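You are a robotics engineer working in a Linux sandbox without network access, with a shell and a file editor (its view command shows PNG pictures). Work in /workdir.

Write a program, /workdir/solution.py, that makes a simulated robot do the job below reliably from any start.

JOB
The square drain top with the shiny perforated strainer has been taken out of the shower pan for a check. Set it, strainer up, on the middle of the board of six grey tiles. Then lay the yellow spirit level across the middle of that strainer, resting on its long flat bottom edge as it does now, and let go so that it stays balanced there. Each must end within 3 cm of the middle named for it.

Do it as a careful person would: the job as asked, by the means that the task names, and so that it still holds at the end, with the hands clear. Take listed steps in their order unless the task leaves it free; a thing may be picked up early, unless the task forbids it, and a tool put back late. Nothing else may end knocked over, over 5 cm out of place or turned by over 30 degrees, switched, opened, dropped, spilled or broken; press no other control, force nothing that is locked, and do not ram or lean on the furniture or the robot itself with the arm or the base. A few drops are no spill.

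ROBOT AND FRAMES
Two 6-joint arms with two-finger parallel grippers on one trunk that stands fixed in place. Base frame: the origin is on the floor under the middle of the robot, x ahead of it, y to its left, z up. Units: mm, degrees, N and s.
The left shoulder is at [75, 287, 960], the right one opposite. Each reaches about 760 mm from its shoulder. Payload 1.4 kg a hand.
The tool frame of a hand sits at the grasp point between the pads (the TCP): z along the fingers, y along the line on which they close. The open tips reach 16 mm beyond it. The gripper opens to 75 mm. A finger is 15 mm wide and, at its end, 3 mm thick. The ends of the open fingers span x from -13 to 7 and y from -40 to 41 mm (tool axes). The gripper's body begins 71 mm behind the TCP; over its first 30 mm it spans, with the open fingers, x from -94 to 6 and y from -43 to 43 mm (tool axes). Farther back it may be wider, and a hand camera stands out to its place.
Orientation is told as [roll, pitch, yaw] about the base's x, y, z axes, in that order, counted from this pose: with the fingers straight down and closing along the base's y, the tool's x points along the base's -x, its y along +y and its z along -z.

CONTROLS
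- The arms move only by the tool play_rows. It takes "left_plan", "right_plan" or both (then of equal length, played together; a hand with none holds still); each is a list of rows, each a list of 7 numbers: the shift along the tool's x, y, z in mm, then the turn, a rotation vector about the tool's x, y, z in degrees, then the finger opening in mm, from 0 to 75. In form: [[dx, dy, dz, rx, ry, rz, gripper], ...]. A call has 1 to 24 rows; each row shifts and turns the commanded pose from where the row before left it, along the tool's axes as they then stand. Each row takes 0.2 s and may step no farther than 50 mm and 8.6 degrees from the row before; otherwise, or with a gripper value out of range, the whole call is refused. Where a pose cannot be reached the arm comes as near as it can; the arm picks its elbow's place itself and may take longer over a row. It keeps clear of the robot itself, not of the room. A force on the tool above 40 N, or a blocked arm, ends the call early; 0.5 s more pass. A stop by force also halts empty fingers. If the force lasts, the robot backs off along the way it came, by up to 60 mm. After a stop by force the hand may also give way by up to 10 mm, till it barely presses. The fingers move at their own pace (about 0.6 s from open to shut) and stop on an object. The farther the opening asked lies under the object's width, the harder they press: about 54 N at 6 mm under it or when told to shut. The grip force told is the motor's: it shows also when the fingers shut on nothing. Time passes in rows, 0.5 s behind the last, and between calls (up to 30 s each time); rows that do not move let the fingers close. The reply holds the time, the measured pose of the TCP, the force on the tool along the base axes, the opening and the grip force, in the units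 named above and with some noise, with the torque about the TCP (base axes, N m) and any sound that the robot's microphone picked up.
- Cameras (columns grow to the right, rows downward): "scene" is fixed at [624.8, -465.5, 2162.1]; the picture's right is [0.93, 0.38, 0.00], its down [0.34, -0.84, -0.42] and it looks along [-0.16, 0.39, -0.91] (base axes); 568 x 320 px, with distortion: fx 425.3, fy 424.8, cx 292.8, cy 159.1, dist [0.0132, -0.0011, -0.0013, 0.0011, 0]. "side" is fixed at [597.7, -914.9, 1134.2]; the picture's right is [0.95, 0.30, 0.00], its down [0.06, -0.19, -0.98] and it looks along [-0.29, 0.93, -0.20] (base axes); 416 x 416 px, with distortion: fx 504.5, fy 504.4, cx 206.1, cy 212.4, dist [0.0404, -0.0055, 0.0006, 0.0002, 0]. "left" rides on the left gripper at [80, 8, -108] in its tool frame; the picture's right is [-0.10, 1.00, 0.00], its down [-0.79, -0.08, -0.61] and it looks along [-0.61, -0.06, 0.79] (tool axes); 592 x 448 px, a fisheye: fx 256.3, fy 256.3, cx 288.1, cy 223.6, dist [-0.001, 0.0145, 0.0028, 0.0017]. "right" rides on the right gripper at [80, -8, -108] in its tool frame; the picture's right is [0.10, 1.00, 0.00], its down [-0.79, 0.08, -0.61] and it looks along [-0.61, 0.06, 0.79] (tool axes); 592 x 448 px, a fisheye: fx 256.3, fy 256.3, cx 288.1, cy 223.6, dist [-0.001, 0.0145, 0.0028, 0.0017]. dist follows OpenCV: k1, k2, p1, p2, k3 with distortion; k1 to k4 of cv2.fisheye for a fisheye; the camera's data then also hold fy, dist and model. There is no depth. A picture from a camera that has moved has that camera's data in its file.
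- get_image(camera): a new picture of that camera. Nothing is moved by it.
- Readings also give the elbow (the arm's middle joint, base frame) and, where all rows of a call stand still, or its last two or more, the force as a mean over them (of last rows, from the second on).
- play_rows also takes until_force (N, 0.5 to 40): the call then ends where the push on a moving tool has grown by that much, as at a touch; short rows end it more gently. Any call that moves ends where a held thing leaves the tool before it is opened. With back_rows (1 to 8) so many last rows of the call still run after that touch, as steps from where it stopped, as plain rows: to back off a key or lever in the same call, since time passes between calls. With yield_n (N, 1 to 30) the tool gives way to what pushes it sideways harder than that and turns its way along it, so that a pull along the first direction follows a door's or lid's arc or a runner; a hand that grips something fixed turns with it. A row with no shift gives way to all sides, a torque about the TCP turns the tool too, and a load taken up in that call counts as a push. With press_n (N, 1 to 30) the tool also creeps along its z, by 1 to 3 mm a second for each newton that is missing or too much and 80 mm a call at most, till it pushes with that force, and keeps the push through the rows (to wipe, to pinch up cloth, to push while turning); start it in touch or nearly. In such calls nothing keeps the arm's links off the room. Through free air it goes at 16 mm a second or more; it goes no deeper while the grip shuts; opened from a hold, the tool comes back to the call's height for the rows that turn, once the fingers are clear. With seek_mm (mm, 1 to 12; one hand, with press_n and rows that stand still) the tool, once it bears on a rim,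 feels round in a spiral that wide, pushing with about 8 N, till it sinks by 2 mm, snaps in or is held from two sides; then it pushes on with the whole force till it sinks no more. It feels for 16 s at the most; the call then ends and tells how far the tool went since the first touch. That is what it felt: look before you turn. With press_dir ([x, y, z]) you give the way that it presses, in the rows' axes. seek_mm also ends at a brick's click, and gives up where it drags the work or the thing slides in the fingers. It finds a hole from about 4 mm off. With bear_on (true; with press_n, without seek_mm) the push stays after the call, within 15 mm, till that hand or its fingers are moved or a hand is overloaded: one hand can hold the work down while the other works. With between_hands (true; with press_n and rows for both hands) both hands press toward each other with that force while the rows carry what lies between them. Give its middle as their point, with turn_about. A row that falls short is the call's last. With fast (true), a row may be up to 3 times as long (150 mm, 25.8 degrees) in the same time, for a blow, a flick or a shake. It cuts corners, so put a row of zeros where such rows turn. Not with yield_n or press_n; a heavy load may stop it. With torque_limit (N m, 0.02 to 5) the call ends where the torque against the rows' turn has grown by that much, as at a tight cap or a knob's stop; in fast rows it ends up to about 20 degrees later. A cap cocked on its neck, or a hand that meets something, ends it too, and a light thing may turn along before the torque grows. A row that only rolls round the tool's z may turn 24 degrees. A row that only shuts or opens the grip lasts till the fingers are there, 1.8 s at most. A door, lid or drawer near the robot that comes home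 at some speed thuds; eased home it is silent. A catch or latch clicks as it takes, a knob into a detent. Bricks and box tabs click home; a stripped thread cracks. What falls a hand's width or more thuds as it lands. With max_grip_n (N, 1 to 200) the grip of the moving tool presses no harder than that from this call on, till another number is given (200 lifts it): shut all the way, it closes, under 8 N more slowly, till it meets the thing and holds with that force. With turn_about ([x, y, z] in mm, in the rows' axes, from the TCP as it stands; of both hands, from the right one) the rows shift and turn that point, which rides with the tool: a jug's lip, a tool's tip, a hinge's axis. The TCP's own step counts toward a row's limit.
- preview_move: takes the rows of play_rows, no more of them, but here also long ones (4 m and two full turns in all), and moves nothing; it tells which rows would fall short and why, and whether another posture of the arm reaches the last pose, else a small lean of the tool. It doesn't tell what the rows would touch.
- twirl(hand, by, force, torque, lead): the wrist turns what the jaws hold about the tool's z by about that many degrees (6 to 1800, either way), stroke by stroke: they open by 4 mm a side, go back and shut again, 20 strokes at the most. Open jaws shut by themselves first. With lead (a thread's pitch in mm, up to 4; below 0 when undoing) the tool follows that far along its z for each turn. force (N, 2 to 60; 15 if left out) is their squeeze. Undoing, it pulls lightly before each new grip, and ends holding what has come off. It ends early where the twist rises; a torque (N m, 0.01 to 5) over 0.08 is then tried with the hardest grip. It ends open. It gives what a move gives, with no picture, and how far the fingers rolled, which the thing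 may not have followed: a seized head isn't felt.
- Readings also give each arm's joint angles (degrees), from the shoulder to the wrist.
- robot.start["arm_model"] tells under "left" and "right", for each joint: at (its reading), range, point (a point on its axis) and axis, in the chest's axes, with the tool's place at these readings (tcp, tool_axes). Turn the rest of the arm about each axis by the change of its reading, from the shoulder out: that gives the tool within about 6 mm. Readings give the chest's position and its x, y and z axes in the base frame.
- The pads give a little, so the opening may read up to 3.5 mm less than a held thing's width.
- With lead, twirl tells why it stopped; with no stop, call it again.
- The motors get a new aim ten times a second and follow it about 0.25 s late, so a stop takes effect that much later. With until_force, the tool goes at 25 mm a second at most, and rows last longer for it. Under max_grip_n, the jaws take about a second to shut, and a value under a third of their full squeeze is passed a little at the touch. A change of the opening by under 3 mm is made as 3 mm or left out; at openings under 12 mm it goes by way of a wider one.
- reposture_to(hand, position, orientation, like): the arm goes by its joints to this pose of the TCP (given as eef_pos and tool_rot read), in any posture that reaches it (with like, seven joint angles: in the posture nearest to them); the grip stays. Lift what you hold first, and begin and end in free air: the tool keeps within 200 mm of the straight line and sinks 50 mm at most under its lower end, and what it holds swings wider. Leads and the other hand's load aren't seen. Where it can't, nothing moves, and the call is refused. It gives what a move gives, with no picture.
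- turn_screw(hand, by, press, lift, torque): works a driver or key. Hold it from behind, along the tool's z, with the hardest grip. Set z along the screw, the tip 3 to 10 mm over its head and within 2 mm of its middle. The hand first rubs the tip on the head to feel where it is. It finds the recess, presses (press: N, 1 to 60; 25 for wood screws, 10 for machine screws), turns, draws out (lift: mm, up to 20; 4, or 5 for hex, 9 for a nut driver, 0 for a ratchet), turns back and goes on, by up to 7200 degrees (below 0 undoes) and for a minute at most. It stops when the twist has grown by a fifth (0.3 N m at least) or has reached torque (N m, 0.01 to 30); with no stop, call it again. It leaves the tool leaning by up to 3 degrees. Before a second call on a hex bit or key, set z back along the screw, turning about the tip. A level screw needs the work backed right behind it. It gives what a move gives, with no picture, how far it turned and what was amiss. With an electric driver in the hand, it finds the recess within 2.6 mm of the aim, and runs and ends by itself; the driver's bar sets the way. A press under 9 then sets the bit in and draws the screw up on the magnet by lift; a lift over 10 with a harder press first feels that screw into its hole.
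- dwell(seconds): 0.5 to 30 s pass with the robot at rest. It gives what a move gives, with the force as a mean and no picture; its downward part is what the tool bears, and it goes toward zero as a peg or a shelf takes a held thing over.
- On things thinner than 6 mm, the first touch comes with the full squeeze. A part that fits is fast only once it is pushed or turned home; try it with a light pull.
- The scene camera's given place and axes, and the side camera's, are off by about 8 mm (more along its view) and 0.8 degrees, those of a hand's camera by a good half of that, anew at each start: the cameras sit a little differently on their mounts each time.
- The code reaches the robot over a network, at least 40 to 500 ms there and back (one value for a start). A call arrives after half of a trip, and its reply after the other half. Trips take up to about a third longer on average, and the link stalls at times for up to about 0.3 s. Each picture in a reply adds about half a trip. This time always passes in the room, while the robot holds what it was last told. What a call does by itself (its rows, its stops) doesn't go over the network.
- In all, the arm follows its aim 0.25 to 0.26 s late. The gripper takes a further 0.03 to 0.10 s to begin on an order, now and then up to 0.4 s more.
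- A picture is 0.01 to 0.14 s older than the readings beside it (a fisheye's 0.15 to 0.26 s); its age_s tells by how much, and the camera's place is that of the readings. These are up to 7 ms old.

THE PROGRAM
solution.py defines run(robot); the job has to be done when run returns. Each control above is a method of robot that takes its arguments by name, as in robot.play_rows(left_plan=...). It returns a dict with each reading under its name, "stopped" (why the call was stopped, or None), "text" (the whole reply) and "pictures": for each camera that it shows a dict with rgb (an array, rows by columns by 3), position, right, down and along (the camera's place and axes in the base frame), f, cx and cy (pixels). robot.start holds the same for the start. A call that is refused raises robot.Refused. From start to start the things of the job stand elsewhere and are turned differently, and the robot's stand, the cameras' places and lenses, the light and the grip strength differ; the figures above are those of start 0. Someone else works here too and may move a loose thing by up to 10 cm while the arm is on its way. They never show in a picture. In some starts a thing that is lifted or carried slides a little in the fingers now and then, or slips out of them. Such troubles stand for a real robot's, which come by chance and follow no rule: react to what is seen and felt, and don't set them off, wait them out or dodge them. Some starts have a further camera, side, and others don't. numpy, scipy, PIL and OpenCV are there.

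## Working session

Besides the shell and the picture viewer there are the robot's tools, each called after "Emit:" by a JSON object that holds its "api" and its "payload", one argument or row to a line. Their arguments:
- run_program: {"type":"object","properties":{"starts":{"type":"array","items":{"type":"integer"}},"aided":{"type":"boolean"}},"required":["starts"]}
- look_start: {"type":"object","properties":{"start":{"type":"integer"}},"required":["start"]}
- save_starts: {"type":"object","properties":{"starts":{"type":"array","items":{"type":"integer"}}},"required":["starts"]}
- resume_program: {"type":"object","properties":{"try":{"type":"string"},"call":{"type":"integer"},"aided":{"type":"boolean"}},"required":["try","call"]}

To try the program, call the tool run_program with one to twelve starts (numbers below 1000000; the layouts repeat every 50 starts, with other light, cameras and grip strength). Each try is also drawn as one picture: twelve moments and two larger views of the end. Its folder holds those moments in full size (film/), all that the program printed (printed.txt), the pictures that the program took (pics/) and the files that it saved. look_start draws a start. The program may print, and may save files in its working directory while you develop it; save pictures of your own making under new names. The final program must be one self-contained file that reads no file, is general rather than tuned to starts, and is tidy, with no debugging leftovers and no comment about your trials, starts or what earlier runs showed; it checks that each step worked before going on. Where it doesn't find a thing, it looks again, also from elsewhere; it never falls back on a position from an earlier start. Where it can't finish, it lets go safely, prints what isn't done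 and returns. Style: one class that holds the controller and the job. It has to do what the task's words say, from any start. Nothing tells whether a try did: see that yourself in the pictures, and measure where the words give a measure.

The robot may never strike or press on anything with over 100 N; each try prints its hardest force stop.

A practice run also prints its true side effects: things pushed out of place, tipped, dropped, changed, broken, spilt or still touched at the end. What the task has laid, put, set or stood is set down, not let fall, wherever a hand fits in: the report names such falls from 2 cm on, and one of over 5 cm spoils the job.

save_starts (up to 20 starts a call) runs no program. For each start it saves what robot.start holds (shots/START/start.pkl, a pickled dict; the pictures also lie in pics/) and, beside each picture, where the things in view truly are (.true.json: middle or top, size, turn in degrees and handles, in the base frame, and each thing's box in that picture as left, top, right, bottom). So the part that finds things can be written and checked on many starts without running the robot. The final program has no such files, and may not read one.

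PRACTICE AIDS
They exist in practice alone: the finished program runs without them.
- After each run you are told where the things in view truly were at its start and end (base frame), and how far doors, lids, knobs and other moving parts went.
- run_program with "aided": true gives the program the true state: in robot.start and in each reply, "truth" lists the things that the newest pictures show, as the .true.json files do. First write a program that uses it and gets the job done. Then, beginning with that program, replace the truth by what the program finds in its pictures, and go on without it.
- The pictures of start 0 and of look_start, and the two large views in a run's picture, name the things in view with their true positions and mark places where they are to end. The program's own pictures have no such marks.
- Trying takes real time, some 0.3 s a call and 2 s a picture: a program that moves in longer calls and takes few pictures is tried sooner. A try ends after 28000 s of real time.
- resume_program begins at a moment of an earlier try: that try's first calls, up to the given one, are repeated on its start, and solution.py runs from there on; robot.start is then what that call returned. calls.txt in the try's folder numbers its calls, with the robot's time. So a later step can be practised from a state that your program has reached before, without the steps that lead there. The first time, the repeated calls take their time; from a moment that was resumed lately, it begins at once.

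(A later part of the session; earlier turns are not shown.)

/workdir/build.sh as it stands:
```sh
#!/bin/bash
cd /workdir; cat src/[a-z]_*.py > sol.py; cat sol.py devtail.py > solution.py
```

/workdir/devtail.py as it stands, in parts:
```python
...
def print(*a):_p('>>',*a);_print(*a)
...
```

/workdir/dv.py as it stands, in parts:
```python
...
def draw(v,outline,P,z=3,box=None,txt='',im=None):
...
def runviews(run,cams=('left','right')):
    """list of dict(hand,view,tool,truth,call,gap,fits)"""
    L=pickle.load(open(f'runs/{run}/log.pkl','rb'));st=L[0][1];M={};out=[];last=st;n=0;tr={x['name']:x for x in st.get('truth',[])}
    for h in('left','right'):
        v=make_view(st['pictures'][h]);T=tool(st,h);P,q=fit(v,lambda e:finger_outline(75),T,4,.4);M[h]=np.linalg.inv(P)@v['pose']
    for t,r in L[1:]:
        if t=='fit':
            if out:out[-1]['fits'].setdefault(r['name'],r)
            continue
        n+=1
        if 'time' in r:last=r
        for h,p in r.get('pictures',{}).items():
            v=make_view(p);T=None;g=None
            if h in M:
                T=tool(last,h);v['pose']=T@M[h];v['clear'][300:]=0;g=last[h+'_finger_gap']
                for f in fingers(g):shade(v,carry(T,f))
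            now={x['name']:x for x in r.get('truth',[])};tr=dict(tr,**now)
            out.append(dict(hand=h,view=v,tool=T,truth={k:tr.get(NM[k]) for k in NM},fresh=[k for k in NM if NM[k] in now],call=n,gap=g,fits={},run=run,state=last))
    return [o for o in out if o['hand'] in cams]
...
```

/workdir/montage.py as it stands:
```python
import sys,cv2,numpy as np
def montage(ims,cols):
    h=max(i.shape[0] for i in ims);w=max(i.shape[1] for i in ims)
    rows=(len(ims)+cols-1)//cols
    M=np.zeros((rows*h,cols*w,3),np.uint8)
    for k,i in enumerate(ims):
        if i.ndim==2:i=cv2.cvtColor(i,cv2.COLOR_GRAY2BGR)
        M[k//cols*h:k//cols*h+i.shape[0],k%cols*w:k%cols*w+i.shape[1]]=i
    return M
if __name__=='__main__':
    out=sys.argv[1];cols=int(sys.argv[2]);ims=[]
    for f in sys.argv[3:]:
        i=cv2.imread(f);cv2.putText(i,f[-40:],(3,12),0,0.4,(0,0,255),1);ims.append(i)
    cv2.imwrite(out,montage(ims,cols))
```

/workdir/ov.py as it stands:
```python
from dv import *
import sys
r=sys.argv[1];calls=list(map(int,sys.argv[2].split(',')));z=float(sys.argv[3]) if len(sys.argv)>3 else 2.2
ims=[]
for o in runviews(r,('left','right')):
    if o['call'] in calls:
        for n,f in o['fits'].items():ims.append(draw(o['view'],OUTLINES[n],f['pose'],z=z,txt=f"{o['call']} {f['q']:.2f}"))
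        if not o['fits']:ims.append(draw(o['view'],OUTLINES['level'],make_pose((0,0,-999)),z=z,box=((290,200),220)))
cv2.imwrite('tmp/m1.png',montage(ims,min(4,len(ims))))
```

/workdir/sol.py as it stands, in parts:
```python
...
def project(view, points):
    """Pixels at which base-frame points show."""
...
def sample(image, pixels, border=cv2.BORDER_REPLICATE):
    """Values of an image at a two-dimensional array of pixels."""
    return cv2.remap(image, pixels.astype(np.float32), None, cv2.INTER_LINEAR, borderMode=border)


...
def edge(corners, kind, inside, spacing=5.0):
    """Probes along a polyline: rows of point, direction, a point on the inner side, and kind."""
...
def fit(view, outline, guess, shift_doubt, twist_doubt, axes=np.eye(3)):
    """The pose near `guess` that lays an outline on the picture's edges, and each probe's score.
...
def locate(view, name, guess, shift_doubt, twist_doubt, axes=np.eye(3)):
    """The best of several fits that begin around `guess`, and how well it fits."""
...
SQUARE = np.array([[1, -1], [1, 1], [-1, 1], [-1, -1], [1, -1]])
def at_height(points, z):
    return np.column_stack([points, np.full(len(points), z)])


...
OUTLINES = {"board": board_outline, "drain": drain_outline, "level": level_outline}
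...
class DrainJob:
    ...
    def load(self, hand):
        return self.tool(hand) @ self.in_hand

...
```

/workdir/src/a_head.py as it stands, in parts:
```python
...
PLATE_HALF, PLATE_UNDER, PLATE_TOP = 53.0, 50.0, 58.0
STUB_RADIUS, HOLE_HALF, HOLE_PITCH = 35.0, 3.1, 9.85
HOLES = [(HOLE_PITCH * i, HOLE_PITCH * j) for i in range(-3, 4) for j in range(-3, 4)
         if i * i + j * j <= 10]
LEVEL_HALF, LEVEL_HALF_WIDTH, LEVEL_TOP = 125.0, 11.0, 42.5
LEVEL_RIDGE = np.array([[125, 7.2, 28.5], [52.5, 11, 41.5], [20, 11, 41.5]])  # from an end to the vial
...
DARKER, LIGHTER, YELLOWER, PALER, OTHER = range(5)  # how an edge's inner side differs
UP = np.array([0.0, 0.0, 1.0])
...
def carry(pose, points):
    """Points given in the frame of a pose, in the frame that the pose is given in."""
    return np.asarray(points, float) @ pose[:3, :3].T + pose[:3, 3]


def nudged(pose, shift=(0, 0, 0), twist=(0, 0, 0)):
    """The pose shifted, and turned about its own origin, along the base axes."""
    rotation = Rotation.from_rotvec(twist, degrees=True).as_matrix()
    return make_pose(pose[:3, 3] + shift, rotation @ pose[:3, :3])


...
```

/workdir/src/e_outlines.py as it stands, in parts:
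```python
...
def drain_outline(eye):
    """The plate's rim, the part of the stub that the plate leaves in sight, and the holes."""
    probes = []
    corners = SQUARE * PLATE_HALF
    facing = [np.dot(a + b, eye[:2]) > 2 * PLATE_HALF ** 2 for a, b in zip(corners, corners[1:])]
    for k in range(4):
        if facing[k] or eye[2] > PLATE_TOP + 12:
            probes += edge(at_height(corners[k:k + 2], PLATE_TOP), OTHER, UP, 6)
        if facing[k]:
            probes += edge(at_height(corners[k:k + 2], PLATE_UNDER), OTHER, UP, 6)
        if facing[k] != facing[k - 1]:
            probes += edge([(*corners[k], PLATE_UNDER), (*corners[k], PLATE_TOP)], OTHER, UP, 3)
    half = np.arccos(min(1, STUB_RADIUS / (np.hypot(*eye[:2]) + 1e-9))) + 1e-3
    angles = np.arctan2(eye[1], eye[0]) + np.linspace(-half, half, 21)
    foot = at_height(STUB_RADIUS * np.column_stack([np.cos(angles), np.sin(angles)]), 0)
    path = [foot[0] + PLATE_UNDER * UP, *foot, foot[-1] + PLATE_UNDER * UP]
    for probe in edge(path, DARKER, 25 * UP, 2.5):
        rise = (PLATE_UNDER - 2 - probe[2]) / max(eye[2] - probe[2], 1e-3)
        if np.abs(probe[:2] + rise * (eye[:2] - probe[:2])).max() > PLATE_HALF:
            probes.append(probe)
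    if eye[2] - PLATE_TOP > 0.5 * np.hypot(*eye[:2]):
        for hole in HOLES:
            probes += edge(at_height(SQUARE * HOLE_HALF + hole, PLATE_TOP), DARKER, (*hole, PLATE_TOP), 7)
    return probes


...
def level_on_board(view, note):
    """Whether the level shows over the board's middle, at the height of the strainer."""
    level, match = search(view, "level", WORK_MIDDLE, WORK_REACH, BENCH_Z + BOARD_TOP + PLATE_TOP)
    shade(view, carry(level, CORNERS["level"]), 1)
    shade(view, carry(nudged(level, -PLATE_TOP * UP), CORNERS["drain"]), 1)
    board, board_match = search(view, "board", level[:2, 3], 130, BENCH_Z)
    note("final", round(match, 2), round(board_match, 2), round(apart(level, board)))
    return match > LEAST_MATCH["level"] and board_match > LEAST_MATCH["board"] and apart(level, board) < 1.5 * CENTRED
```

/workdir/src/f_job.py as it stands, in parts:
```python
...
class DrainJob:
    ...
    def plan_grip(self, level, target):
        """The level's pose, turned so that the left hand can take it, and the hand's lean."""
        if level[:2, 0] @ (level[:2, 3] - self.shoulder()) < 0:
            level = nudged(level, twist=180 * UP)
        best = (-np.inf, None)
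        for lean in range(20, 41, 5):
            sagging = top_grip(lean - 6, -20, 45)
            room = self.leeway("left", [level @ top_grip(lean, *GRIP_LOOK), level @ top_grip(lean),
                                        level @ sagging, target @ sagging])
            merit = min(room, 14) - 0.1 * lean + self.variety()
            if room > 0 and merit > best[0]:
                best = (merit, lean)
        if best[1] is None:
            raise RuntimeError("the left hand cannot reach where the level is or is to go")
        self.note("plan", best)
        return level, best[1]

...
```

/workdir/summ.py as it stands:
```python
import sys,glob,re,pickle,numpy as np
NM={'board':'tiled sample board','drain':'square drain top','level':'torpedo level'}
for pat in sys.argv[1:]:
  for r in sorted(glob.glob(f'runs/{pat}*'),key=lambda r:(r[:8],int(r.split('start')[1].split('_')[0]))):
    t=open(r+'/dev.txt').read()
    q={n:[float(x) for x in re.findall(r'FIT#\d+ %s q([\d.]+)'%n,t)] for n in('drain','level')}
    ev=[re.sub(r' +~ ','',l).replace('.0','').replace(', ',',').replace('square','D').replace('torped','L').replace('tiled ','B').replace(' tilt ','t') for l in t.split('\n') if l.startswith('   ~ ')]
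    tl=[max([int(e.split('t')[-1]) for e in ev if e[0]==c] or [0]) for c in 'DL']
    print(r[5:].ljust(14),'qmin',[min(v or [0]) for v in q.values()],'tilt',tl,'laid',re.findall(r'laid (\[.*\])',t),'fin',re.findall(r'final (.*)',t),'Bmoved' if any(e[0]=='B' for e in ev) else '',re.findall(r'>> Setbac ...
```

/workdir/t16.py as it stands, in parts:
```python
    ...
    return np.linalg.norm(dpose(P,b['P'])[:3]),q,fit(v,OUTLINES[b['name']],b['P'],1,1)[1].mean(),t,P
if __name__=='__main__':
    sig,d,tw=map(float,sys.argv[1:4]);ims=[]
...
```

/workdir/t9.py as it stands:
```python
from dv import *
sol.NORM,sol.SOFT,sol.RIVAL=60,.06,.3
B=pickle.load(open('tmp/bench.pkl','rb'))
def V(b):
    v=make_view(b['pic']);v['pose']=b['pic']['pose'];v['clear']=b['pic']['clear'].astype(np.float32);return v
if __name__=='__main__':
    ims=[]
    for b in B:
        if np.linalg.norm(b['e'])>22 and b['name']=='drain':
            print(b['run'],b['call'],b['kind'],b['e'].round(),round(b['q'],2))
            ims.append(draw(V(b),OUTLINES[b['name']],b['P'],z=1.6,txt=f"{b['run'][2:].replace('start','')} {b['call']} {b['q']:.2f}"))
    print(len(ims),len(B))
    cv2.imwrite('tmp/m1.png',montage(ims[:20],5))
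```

```bash
cd /workdir && python summ.py 012 && grep -hE "held|FIT|>>|~|plan" runs/012_start19/dev.txt | sed -E 's/ +/ /g; s/\[ /[/g; s/ \]/]/g; s/\.0\b//g' | cut -c1-130; grep -h "NOTE held" runs/012_*/dev.txt
```

```text
012_start12    qmin [0.39, 0.38] tilt [8, 2] laid ['[-3.9 -0.5  7.9]'] fin ['0.99 0.85 4']  []
012_start19    qmin [0.38, 0.34] tilt [5, 5] laid ['[ 5.7 -5.   5.6]', '[ 2.1 -3.9 -1. ]'] fin ['0.99 0.75 27', '0.86 0.71 9']  []
012_start24    qmin [0.38, 0.47] tilt [9, 3] laid ['[-0.3  2.7  4.7]'] fin ['0.95 0.76 3']  []
012_start27    qmin [0.43, 0.48] tilt [10, 2] laid ['[ 0.9 -3.1 -0.2]'] fin ['1.17 0.81 0']  []
 NOTE plan (np.float64(8.392187750593735), (75, 5))
 NOTE plan (np.float64(4.834217969640152), (45, 5))
 FIT#6 drain q0.38 [579.8 -212.2 800.6] yaw 78 up [2.1 -2.7] d [5.7 13. 0.6] e [0.9 6.4 0.5]
 FIT#9 drain q0.46 [572.9 -221.9 801.2] yaw 78 up [1.8 -1.4] d [-6.9 -9.7 0.6] e [-6.2 -2.7 1.2]
 FIT#12 drain q0.53 [574.2 -220.5 802.2] yaw 78 up [1.3 -1.4] d [1.3 1.4 1.] e [-5.2 -1.2 2.2]
 FIT#14 drain q0.50 [574.3 -220.8 802.1] yaw 78 up [1.6 -1.3] d [0.1 -0.2 -0.1] e [-4.9 -1.4 2.]
 FIT#17 drain q0.46 [574.4 -220.8 802.3] yaw 78 up [2.1 -1.6] d [0.1 -0.1 0.2] e [-4.6 -1.6 2.3]
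 ~ square [578, -221, 870] -90 tilt 5
 FIT#22 drain q0.47 [570.7 -223.8 846.1] yaw 78 up [5. 1.1] d [-2.1 -3.7 -1.5] e [-4.8 -2.2 5.]
 ~ square [580, -219, 873] -89 tilt 3
 FIT#25 drain q0.46 [573.6 -221.3 847.1] yaw 76 up [1.1 1.7] d [-0.1 -0.2 0.2] e [-5.9 -1.5 3.1]
 ~ square [483, 71, 869] -60 tilt 5
 FIT#33 drain q0.43 [475.4 66.6 848.3] yaw 104 up [0. 3.4] d [-0.9 -0.7 0.3] e [-7.6 -2.7 8.2]
 NOTE held 0.9377736449241638 [4. 4. 0.]
 ~ square [488, 72, 852] -59 tilt 0
 NOTE plan (11, 30)
 FIT#48 level q0.59 [532.6 328. 817.7] yaw -3 up [-5.2 -0.7] d [16. 13.4 17.7] e [13.6 0.7 18.2]
 FIT#52 level q0.63 [529. 332.5 811.5] yaw -3 up [-6.1 -1.3] d [-3.5 5.3 -6.3] e [9.7 5. 11.8]
 FIT#56 level q0.60 [528.2 332. 813.7] yaw -3 up [-6.2 -1.2] d [-0.8 0.6 2.2] e [8.9 4.5 14.1]
 FIT#59 level q0.49 [525.2 331.5 812.5] yaw -3 up [-6.1 -1.7] d [-2.9 0.6 -1.2] e [5.9 3.8 12.8]
 FIT#61 level q0.42 [524.4 328.6 813.] yaw -3 up [-6.6 -0.5] d [-0.7 -1.3 0.5] e [5. 1.5 13.3]
 ~ torped [517, 327, 822] 0 tilt 2
 ~ torped [519, 328, 867] 0 tilt 2
 FIT#67 level q0.36 [526.1 329.5 861.7] yaw -3 up [-7.5 1.2] d [-1.9 0.7 0.7] e [4.3 1.9 16.]
 ~ torped [533, 220, 869] -9 tilt 0
 FIT#72 level q0.36 [538.5 213.8 860.] yaw -12 up [-6.4 1.6] d [-0.2 -0.4 -0.] e [3.1 -5.6 12.4]
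 ~ torped [532, 219, 931] -9 tilt 0
 FIT#75 level q0.36 [538.5 212. 923.7] yaw -12 up [-6.1 2.9] d [0.3 -1.3 -0.1] e [4.2 -5.9 14.]
 ~ torped [497, 172, 929] -25 tilt 0
 FIT#78 level q0.34 [501.4 159.6 921.5] yaw -28 up [-5.5 3.6] d [0.1 -0.2 -0.2] e [2.4 -11.1 13.8]
 FIT#78 drain q0.41 [496.5 63.1 835.9] yaw 17 up [-5.8 0.2] d [3.6 -18.8 -0.6] e [5.6 -8.8 12.7]
 ~ torped [485, 78, 929] -25 tilt 5
 FIT#83 level q0.36 [487.8 64.3 919.2] yaw -29 up [-6.4 -0.6] d [0.2 0.7 0.2] e [0.4 -13.9 11.5]
 FIT#83 drain q0.42 [500.5 54.8 832.2] yaw 17 up [-4.4 1.8] d [4. -8.2 -3.7] e [10.3 -16.3 9.1]
 ~ torped [493, 70, 912] -25 tilt 2
 FIT#86 level q0.38 [496.3 57.7 901.7] yaw -28 up [-4.5 1.7] d [-0.2 0.1 -0.1] e [1.6 -11.7 11.1]
 FIT#86 drain q0.43 [501. 58.3 831.] yaw 17 up [-4.7 1.3] d [0.5 3.5 -1.2] e [10.6 -13.1 7.9]
 ~ torped [500, 68, 903] -25 tilt 0
 FIT#95 level q0.58 [507.3 51.4 895.5] yaw -28 up [-5.7 1.4] d [9.9 -6. 6.6] e [5.2 -16.1 13.9]
 FIT#95 drain q0.42 [507.7 50.7 831.5] yaw 17 up [-6.6 3.4] d [6.7 -7.6 0.5] e [16.4 -19.6 8.2]
 NOTE plan (10.5, 35)
 FIT#100 level q0.58 [516.1 48.8 893.9] yaw -28 up [-5.7 2.1] d [14.6 -12.9 12.4] e [14. -18.4 12.3]
 FIT#105 level q0.55 [508.2 53.4 893.1] yaw -28 up [-6.3 1.] d [-7.7 5.2 -0.8] e [5.8 -14.2 11.5]
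 FIT#107 level q0.56 [507.9 52.6 894.6] yaw -28 up [-5.6 2.2] d [0.4 0.5 1.5] e [5.8 -14.6 13.]
 FIT#110 level q0.45 [504. 53.6 894.4] yaw -28 up [-5.6 3.] d [-3.6 1.5 -0.2] e [1.9 -13.3 12.8]
 FIT#112 level q0.37 [502.6 55.1 894.9] yaw -28 up [-6.1 0.6] d [-1.4 1.5 0.5] e [0.3 -12.7 13.3]
 FIT#114 level q0.36 [502.6 54.7 895.] yaw -28 up [-5.9 0.8] d [0.8 1.2 0.2] e [0.4 -13. 13.4]
 FIT#116 level q0.35 [502.9 53.8 895.3] yaw -28 up [-5.8 1.6] d [1. 0.5 0.2] e [0.7 -13.5 13.6]
 ~ torped [501, 63, 927] -26 tilt 1
 FIT#121 level q0.39 [504.8 51.3 920.9] yaw -28 up [-6.2 1.1] d [-1.1 0. -0.6] e [1.5 -11.3 15.3]
 ~ torped [489, 141, 928] -25 tilt 5
 FIT#124 level q0.36 [494.1 132. 921.9] yaw -28 up [-5.4 3.2] d [-0.2 0.1 0.1] e [3.1 -7.8 15.3]
 FIT#124 drain q0.43 [503.2 57.4 835.3] yaw 17 up [-6.8 1.9] d [17.1 -2.3 -2.] e [11.8 -13.7 12.]
 ~ torped [491, 73, 925] -26 tilt 2
 FIT#128 level q0.38 [494.4 60.9 918.4] yaw -29 up [-7.4 1.1] d [0.2 0.6 -0.] e [0.6 -11.7 14.7]
 FIT#128 drain q0.38 [497.2 58.6 837.8] yaw 17 up [-5.9 1.1] d [-6. 1.2 2.5] e [6.2 -12.8 14.6]
 ~ torped [488, 72, 916] -26 tilt 2
 FIT#131 level q0.38 [491.4 59.5 908.5] yaw -29 up [-6.5 0.5] d [0.2 0.5 0.2] e [1. -12.3 13.9]
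 FIT#131 drain q0.39 [496.4 58.2 837.2] yaw 17 up [-5.8 1.] d [-0.7 -0.4 -0.5] e [5.5 -13.3 14.1]
 ~ torped [488, 71, 903] -26 tilt 0
 FIT#141 level q0.55 [495.4 56.5 898.8] yaw -28 up [-6.2 1.1] d [2.7 -2.8 3.6] e [5.1 -14.1 17.2]
 FIT#141 drain q0.41 [497.6 58.2 841.7] yaw 17 up [-5.3 1.4] d [1.2 0. 4.4] e [6.9 -13.1 18.5]
>> Done: the drain top stands on the board, with the level across it.
  NOTE held 0.7177594304084778 [-2.  0.  0.]
  NOTE held 0.9377736449241638 [4. 4. 0.]
  NOTE held 1.0885008573532104 [ 6. -2.  0.]
  NOTE held 1.086485743522644 [-2. -2.  0.]
  NOTE held 0.6723646521568298 [  2. -10.   0.]
  NOTE held 0.5572792887687683 [0. 0. 0.]
```

```bash
cd /workdir && sed -i 's/P,q=fit(v,lambda e:finger_outline(75),T,4,.4)/P,q=fit(v,lambda e:finger_outline(75),T,4,.4)/' dv.py && python ov.py 012_start19 6,56,61,67,86,95 2
```

```text
(no output)
```

View /workdir/tmp/m1.png

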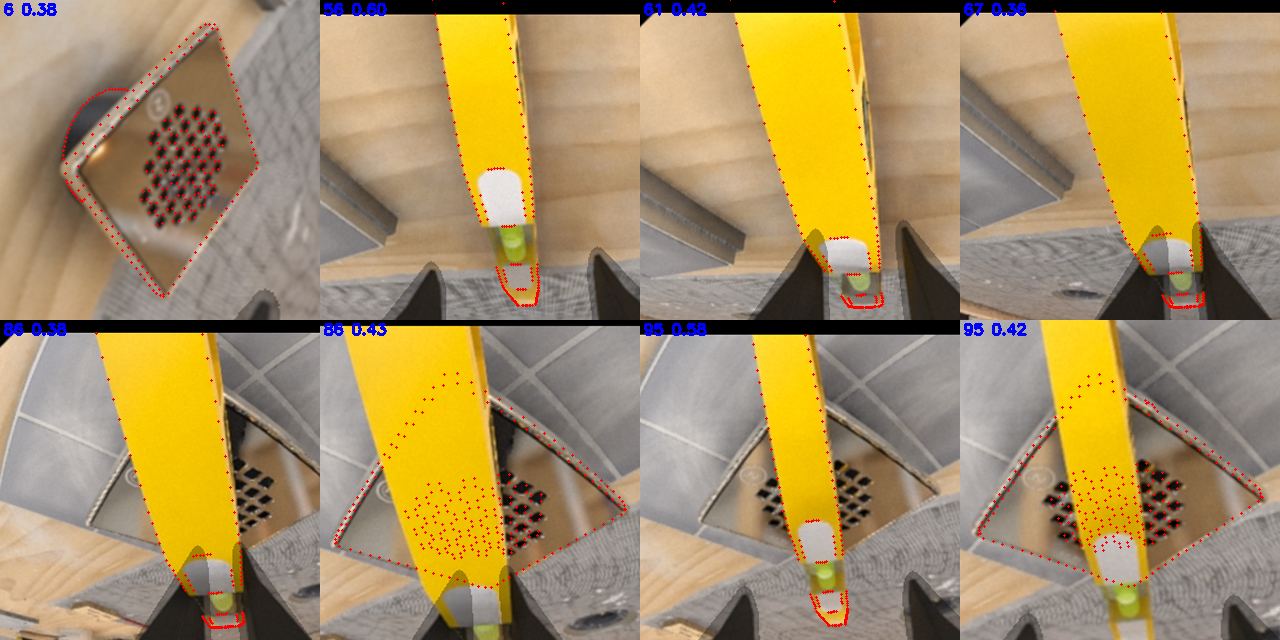

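```bash
cd /workdir && cat > t20.py <<'EOF'
from dv import *
O={o['call']:o for o in runviews('012_start19')}
ims=[]
for c in(78,95):
    o=O[c];P=o['fits']['drain']['pose'];v=o['view']
    ims.append(draw(v,OUTLINES['drain'],P,z=4,txt=str(c)))
cv2.imwrite('tmp/m1.png',montage(ims,2))
EOF
python t20.py
```

```text
(no output)
```

View /workdir/tmp/m1.png

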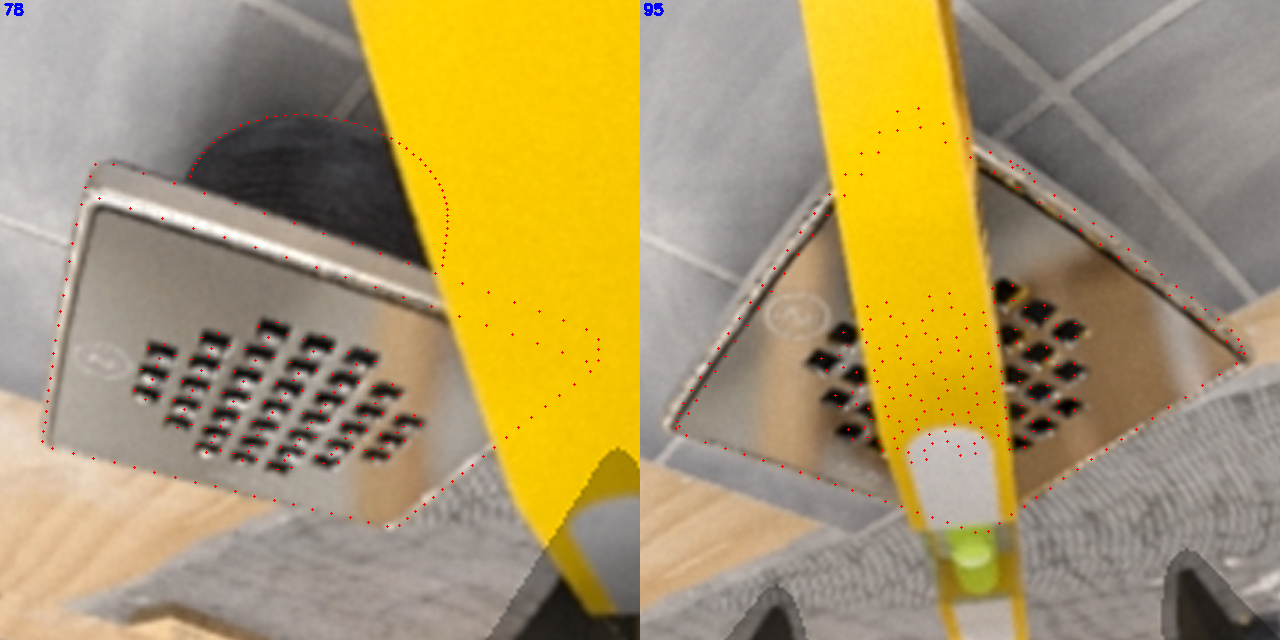

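```bash
cd /workdir && python - <<'EOF'
import json
for t in json.load(open('shots/0/pics/000_scene.true.json')) if False else []: pass
import glob
f=glob.glob('shots/0/**/*scene*.true.json',recursive=True)[0]
d=json.load(open(f));d=d if isinstance(d,list) else d.get('things',d)
for t in d:
    if 'strain' in t['name'] or 'drain' in t['name']:print(t)
EOF
cat > t21.py <<'EOF'
from t9 import *
# rectify near and far sides at z=58 for side-offset left views
ims=[]
for b in B:
    if b['kind']=='dlH':
        v=V(b);eye=carry(np.linalg.inv(b['P']),v['pose'][:3,3])
        pr=np.array(OUTLINES['drain'](eye));U=project(v,carry(b['P'],pr[:,:3]));vis=sample(v['clear'],U[None],cv2.BORDER_CONSTANT)[0].mean()
        if vis>.8:
            P,q=fit(v,OUTLINES['drain'],b['P'],2,1);g=np.arange(-70,70,.55);pl=np.stack(np.meshgrid(g,g,[58.],indexing='ij'),-1)[:,:,0]
            im=sample(v['rgb'],project(v,carry(P,pl)))[...,::-1].astype(np.uint8).copy()
            for h,c in((53,(0,0,255)),(50,(0,255,0))):
                for s in(-1,1):
                    for t in(-40,-20,0,20,40):
                        for x,y in((s*h,t),(t,s*h)):cv2.circle(im,(round((x+70)/.55),round((y+70)/.55)),1,c,-1)
            cv2.putText(im,str(eye.round().astype(int)),(3,12),0,.4,(255,0,0),1);ims.append(im)
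print(len(ims));cv2.imwrite('tmp/m1.png',montage(ims[:15],5))
EOF
python t21.py
```

```text
{'name': 'square drain top', 'centre': [530.0, -220.0, 829.0], 'size': [127.0, 127.0, 58.0], 'yaw': -90.0, 'tilt': 0, 'foot_top_z': [800.0, 858.0], 'box': [263, 231, 311, 279]}
{'name': 'chrome strainer', 'centre': [530.0, -220.0, 856.0], 'size': [118.0, 118.0, 3.0], 'yaw': -90.0, 'tilt': 0, 'foot_top_z': [855.0, 858.0], 'box': [265, 233, 309, 278]}
18
```

View /workdir/tmp/m1.png

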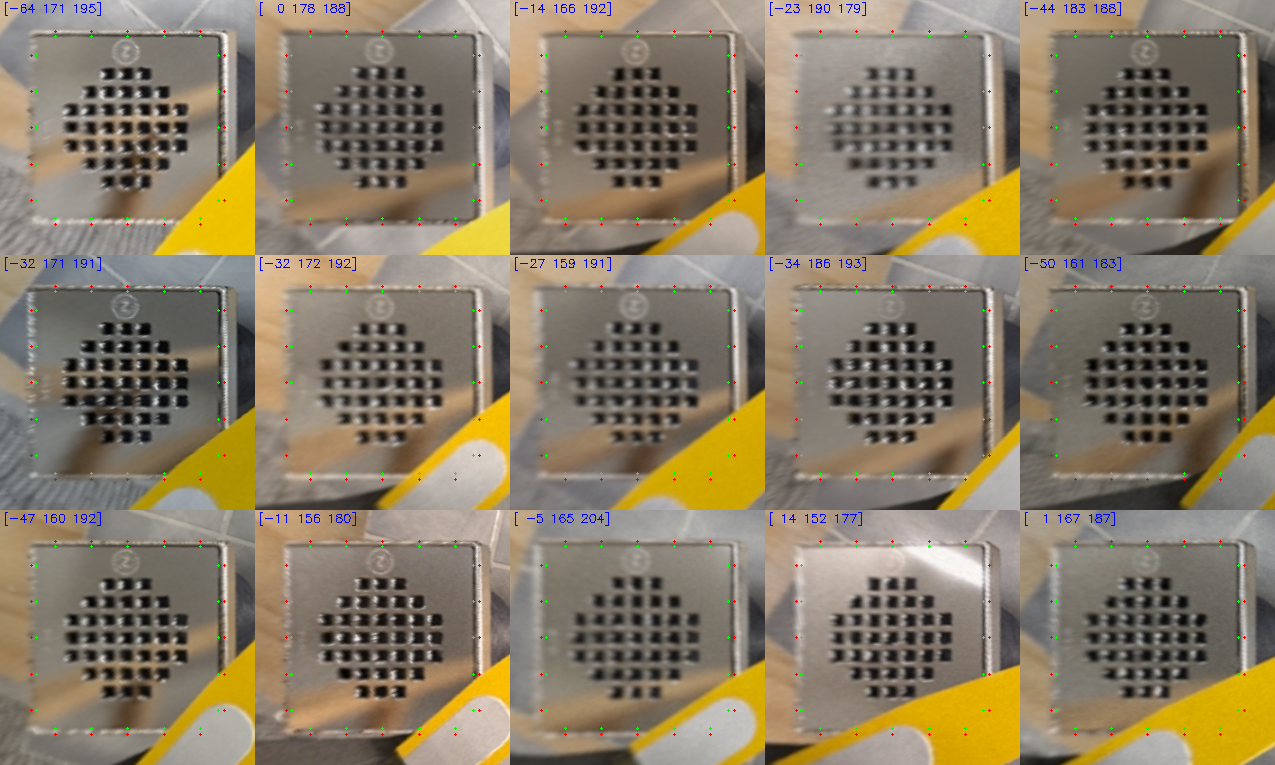

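```bash
cd /workdir && cat > t22.py <<'EOF'
from dv import *
from multiprocessing import Pool
import sys
cv2.setNumThreads(1)
def mk(h=50.3,z=55.5,sp=4,far=(53,58),hs=3.1,both=False,rimk=False):
  def drain_outline(eye):
    probes = []
    corners = SQUARE * PLATE_HALF
    above=eye[2] > PLATE_TOP + 25
    facing = [np.dot(a + b, eye[:2]) > 2 * PLATE_HALF ** 2 for a, b in zip(corners, corners[1:])]
    for k in range(4):
        if facing[k] and above:
            probes += edge(at_height(SQUARE[k:k + 2]*h, z), DARKER, UP*58, sp)
            if both:probes += edge(at_height(SQUARE[k:k + 2]*49.8, 58), LIGHTER, UP*58, 6)
        elif above:
            probes += edge(at_height(SQUARE[k:k + 2]*far[0], far[1]), OTHER, UP*58, sp)
        elif facing[k]:
            probes += edge(at_height(corners[k:k + 2], PLATE_TOP), OTHER, UP, 6)
        if facing[k]:
            probes += edge(at_height(corners[k:k + 2], PLATE_UNDER), OTHER, UP, 6 if not rimk else sp)
        if facing[k] != facing[k - 1]:
            probes += edge([(*corners[k], PLATE_UNDER), (*corners[k], PLATE_TOP)], OTHER, UP, 3)
    half = np.arccos(min(1, STUB_RADIUS / (np.hypot(*eye[:2]) + 1e-9))) + 1e-3
    angles = np.arctan2(eye[1], eye[0]) + np.linspace(-half, half, 21)
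    foot = at_height(STUB_RADIUS * np.column_stack([np.cos(angles), np.sin(angles)]), 0)
    path = [foot[0] + PLATE_UNDER * UP, *foot, foot[-1] + PLATE_UNDER * UP]
    for probe in edge(path, DARKER, 25 * UP, 2.5):
        rise = (PLATE_UNDER - 2 - probe[2]) / max(eye[2] - probe[2], 1e-3)
        if np.abs(probe[:2] + rise * (eye[:2] - probe[:2])).max() > PLATE_HALF:
            probes.append(probe)
    if eye[2] - PLATE_TOP > 0.4 * np.hypot(*eye[:2]):
        for hole in HOLES:
            probes += edge(at_height(SQUARE * hs + hole, PLATE_TOP), DARKER, (*hole, PLATE_TOP), 7)
    return probes
  return drain_outline
VAR={'orig':OUTLINES['drain'],'a':mk(),'b':mk(both=True),'c':mk(far=(52.5,56.5)),'d':mk(h=51,far=(53,56),rimk=True),'e':mk(h=51,z=55,far=(53,56),sp=3,rimk=True),'f':mk(h=51,far=(53,56),rimk=True,hs=2.8)}
if not os.path.exists('tmp/pairs.pkl'):
    C=[]
    for r in sorted(glob.glob('runs/01[0-2]_*')):
        for o in runviews(r[5:],('left',)):
            if len(o['fits'])==2 and o['truth']['level']['tilt']<9:
                f=o['fits']['drain'];v=o['view'];v['clear']=np.unpackbits(f['clear'])[:v['clear'].size].reshape(v['clear'].shape).astype(np.float32)
                el=carry(o['fits']['level']['pose'],21.5*UP)-o['truth']['level']['centre']
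                T=nudged(f['pose'],np.array(o['truth']['drain']['centre'])+el-carry(f['pose'],29*UP))
                C.append((r[5:],o['call'],{k:x for k,x in v.items() if k!='light'},f['guess'],T))
    pickle.dump(C,open('tmp/pairs.pkl','wb'))
C=pickle.load(open('tmp/pairs.pkl','rb'))
def job(a):
    i,var=a;sol.OUTLINES['drain']=VAR[var];r,c,v,g,T=C[i]
    P,q=locate(v,'drain',T,6,2);s=T[:3,3]+58*UP-v['pose'][:3,3];s/=np.linalg.norm(s);d=carry(P,29*UP)-carry(T,29*UP)
    return d@s,np.linalg.norm(d[:2]),d[2],q
if __name__=='__main__':
    with Pool(2) as p:
        for var in sys.argv[1:]:
            R=np.array(p.map(job,[(i,var) for i in range(len(C))]))
            print(var,len(C),'los',np.percentile(R[:,0],[0,10,50,90,100]),'hor',np.percentile(R[:,1],[50,90,100]),'z',np.percentile(R[:,2],[0,50,100]),'q',100*np.percentile(R[:,3],[0,10,50]),flush=True)
EOF
OMP_NUM_THREADS=1 timeout 575 python t22.py orig a b c d e
```

```text
orig 68 los [-4.7 -1.1  3.4  7.7 11. ] hor [ 3.8  7.4 11. ] z [-7.4 -3.2  2.9] q [37.9 40.1 44.3]
a 68 los [-6.1 -4.  -0.4  3.   4.9] hor [3.3 6.  9.6] z [-3.6 -0.1  3.1] q [37.9 39.4 43.8]
b 68 los [-6.2 -3.9 -0.1  3.   5.8] hor [3.2 6.  9.6] z [-4.5 -0.2  3.1] q [32.9 36.9 40.9]
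c 68 los [-7.1 -4.1 -0.4  2.6  5.1] hor [3.4 6.  8.3] z [-4.3 -0.1  2.5] q [37.2 40.6 45.2]
d 68 los [-4.2 -2.7  0.6  3.3  6.1] hor [3.3 5.4 7.8] z [-4.9 -0.9  3.2] q [34.5 38.9 43.6]
e 68 los [-4.4 -2.2  0.9  4.1  6.4] hor [3.1 5.5 7.9] z [-5.1 -1.4  3.2] q [35.  38.8 43.1]
```

```bash
cd /workdir && python - <<'EOF'
s=open('src/e_outlines.py').read()
def rep(a,b):
    global s
    assert s.count(a)==1,a
    s=s.replace(a,b)
rep('''        if facing[k] or eye[2] > PLATE_TOP + 12:
            probes += edge(at_height(corners[k:k + 2], PLATE_TOP), OTHER, UP, 6)
''','''        if facing[k] and above:
            probes += edge(at_height(SQUARE[k:k + 2] * STRAINER_HALF, STRAINER_UNDER), DARKER, middle, 4)
        elif facing[k] or above:
            probes += edge(at_height(corners[k:k + 2], PLATE_TOP), OTHER, middle, 4 if above else 6)
''')
rep('''    probes = []
    corners = SQUARE * PLATE_HALF
''','''    probes = []
    corners, middle, above = SQUARE * PLATE_HALF, PLATE_TOP * UP, eye[2] > PLATE_TOP + 25
''')
rep('> 0.5 * np.hypot(*eye[:2])','> 0.4 * np.hypot(*eye[:2])')
open('src/e_outlines.py','w').write(s)
s=open('src/a_head.py').read()
rep('STUB_RADIUS, HOLE_HALF','STRAINER_HALF, STRAINER_UNDER = 50.5, 55.5\nSTUB_RADIUS, HOLE_HALF')
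open('src/a_head.py','w').write(s)
EOF
./build.sh; cat > t23.py <<'EOF'
from dv import *
from multiprocessing import Pool
import sys
cv2.setNumThreads(1)
def mk(m=2,sc=.9,pw=7.6,pe=52.7,old=False,pn=3):
  def level_outline(eye):
    probes = []
    for end in (-1, 1):
        patch = (35 * end, 0, LEVEL_TOP)
        for side in (-1, 1):
            ridge = LEVEL_RIDGE * (end, side, 1)
            for a,b in zip(ridge,ridge[1:]):
                flank=a[1]+(b[1]-a[1])*(eye[0]-a[0])/(b[0]-a[0])
                sil=np.array([a,b])
                if (side*(eye[1]-flank)>m if not old else side*eye[1]>14):sil=sil*(1,sc,0)
                probes += edge(sil, YELLOWER, sil[1] * (1, 0, 1), 4)
            probes += edge([(x * end, pw * side, LEVEL_TOP) for x in (22, 42)], PALER, patch, 5)
        z = 0 if end * eye[0] > LEVEL_HALF else LEVEL_RIDGE[0, 2]
        probes += edge([(end * LEVEL_HALF, y, z) for y in (-5, 5)], YELLOWER, 20 * UP, 1.3)
        for x in (18, pe):
            probes += edge([(end * x, y, LEVEL_TOP) for y in (-pn, pn)], PALER, patch, 1)
    return probes
  return level_outline
VAR={'orig':mk(old=True),'a':mk(),'b':mk(2,1),'c':mk(.5,1),'d':mk(4,1),'e':mk(old=True,pe=51),'f':mk(old=True,pw=8.2),'g':mk(old=True,pe=54)}
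if not os.path.exists('tmp/lv.pkl'):
    C=[]
    for r in sorted(glob.glob('runs/012_*')+glob.glob('runs/011_*2[0-5]')):
        for o in runviews(r[5:],('left',)):
            if 'level' in o['fits'] and o['truth']['level']['tilt']<9 and o['call']%2:
                f=o['fits']['level'];v=o['view'];v['clear']=np.unpackbits(f['clear'])[:v['clear'].size].reshape(v['clear'].shape).astype(np.float32)
                C.append((r[5:],o['call'],{k:x for k,x in v.items() if k!='light'},f['pose'],o['gap']<27))
    pickle.dump(C,open('tmp/lv.pkl','wb'))
C=pickle.load(open('tmp/lv.pkl','rb'))
def job(a):
    i,var=a;sol.OUTLINES['level']=VAR[var];r,c,v,T,h=C[i]
    P,q=locate(v,'level',T,3,3)
    return h,q,'12_start19' in r
if __name__=='__main__':
    with Pool(2) as p:
        for var in sys.argv[1:]:
            R=np.array(p.map(job,[(i,var) for i in range(len(C))]))
            print(var,len(C),'held',100*np.percentile(R[R[:,0]==1,1],[0,10,50]),'free',100*np.percentile(R[R[:,0]==0,1],[0,10,50]),'19',100*R[(R[:,0]==1)&(R[:,2]==1),1].mean(),flush=True)
EOF
OMP_NUM_THREADS=1 timeout 575 python t23.py orig a b c d e f g
```

```text
orig 58 held [26.4 37.2 49.3] free [42.2 50.2 56.5] 19 37.11006857470208
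a 58 held [26.4 35.4 49.2] free [39.2 51.3 56.5] 19 36.16721154500175
b 58 held [26.4 35.2 49. ] free [40.  51.2 57. ] 19 35.18056667285791
c 58 held [26.4 35.6 48.6] free [39.5 49.6 56.6] 19 35.20202019936317
d 58 held [26.4 37.2 49.3] free [41.7 52.  57.1] 19 37.14961171212906
e 58 held [25.9 38.3 49.1] free [44.3 48.9 55.7] 19 37.97924615795259
f 58 held [27.4 37.5 48.4] free [38.9 46.7 53.3] 19 37.80713690047796
g 58 held [26.4 35.7 49.2] free [41.8 50.2 56.3] 19 36.284770145249524
```

```bash
cd /workdir && cat > t24.py <<'EOF'
from t23 import *
R=[]
for r,c,v,T,h in C:
    if h:
        P,q=locate(v,'level',T,3,3);R.append((q,r,c,v,P))
R.sort(key=lambda a:a[0])
cv2.imwrite('tmp/m1.png',montage([draw(v,OUTLINES['level'],P,z=2.6,txt=f'{r} {c} {q:.2f}',box=((285,130),140)) for q,r,c,v,P in R[:3]],3))
EOF
python t24.py
```

```text
(no output)
```

View /workdir/tmp/m1.png

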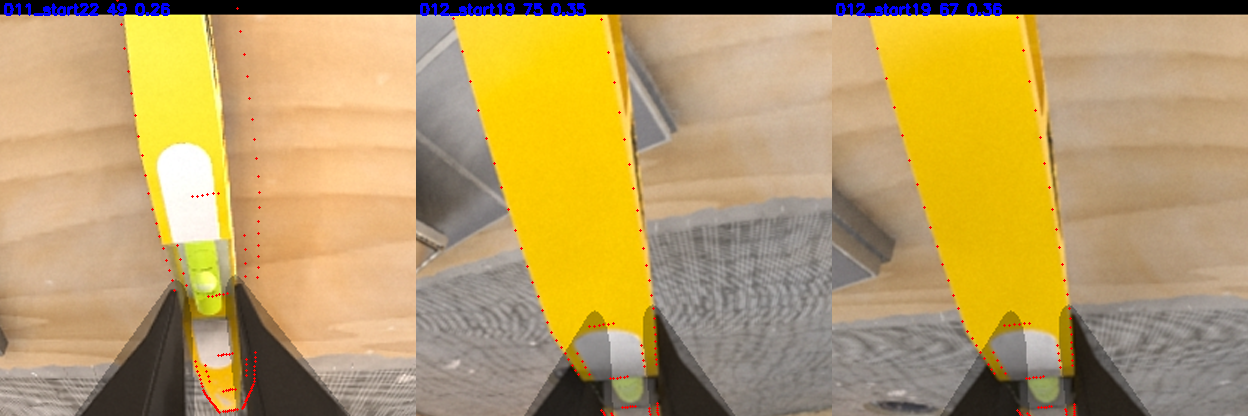

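```bash
cd /workdir && sed -i 's/merit = min(room, 14) - 0.1 \* lean + self.variety()/merit = min(room, 11) - 0.2 * lean + self.variety()/' src/f_job.py && sed -i 's/apart(level, board) < 1.5 \* CENTRED/apart(level, board) < 30/' src/e_outlines.py && ./build.sh
```

```text
(no output)
```

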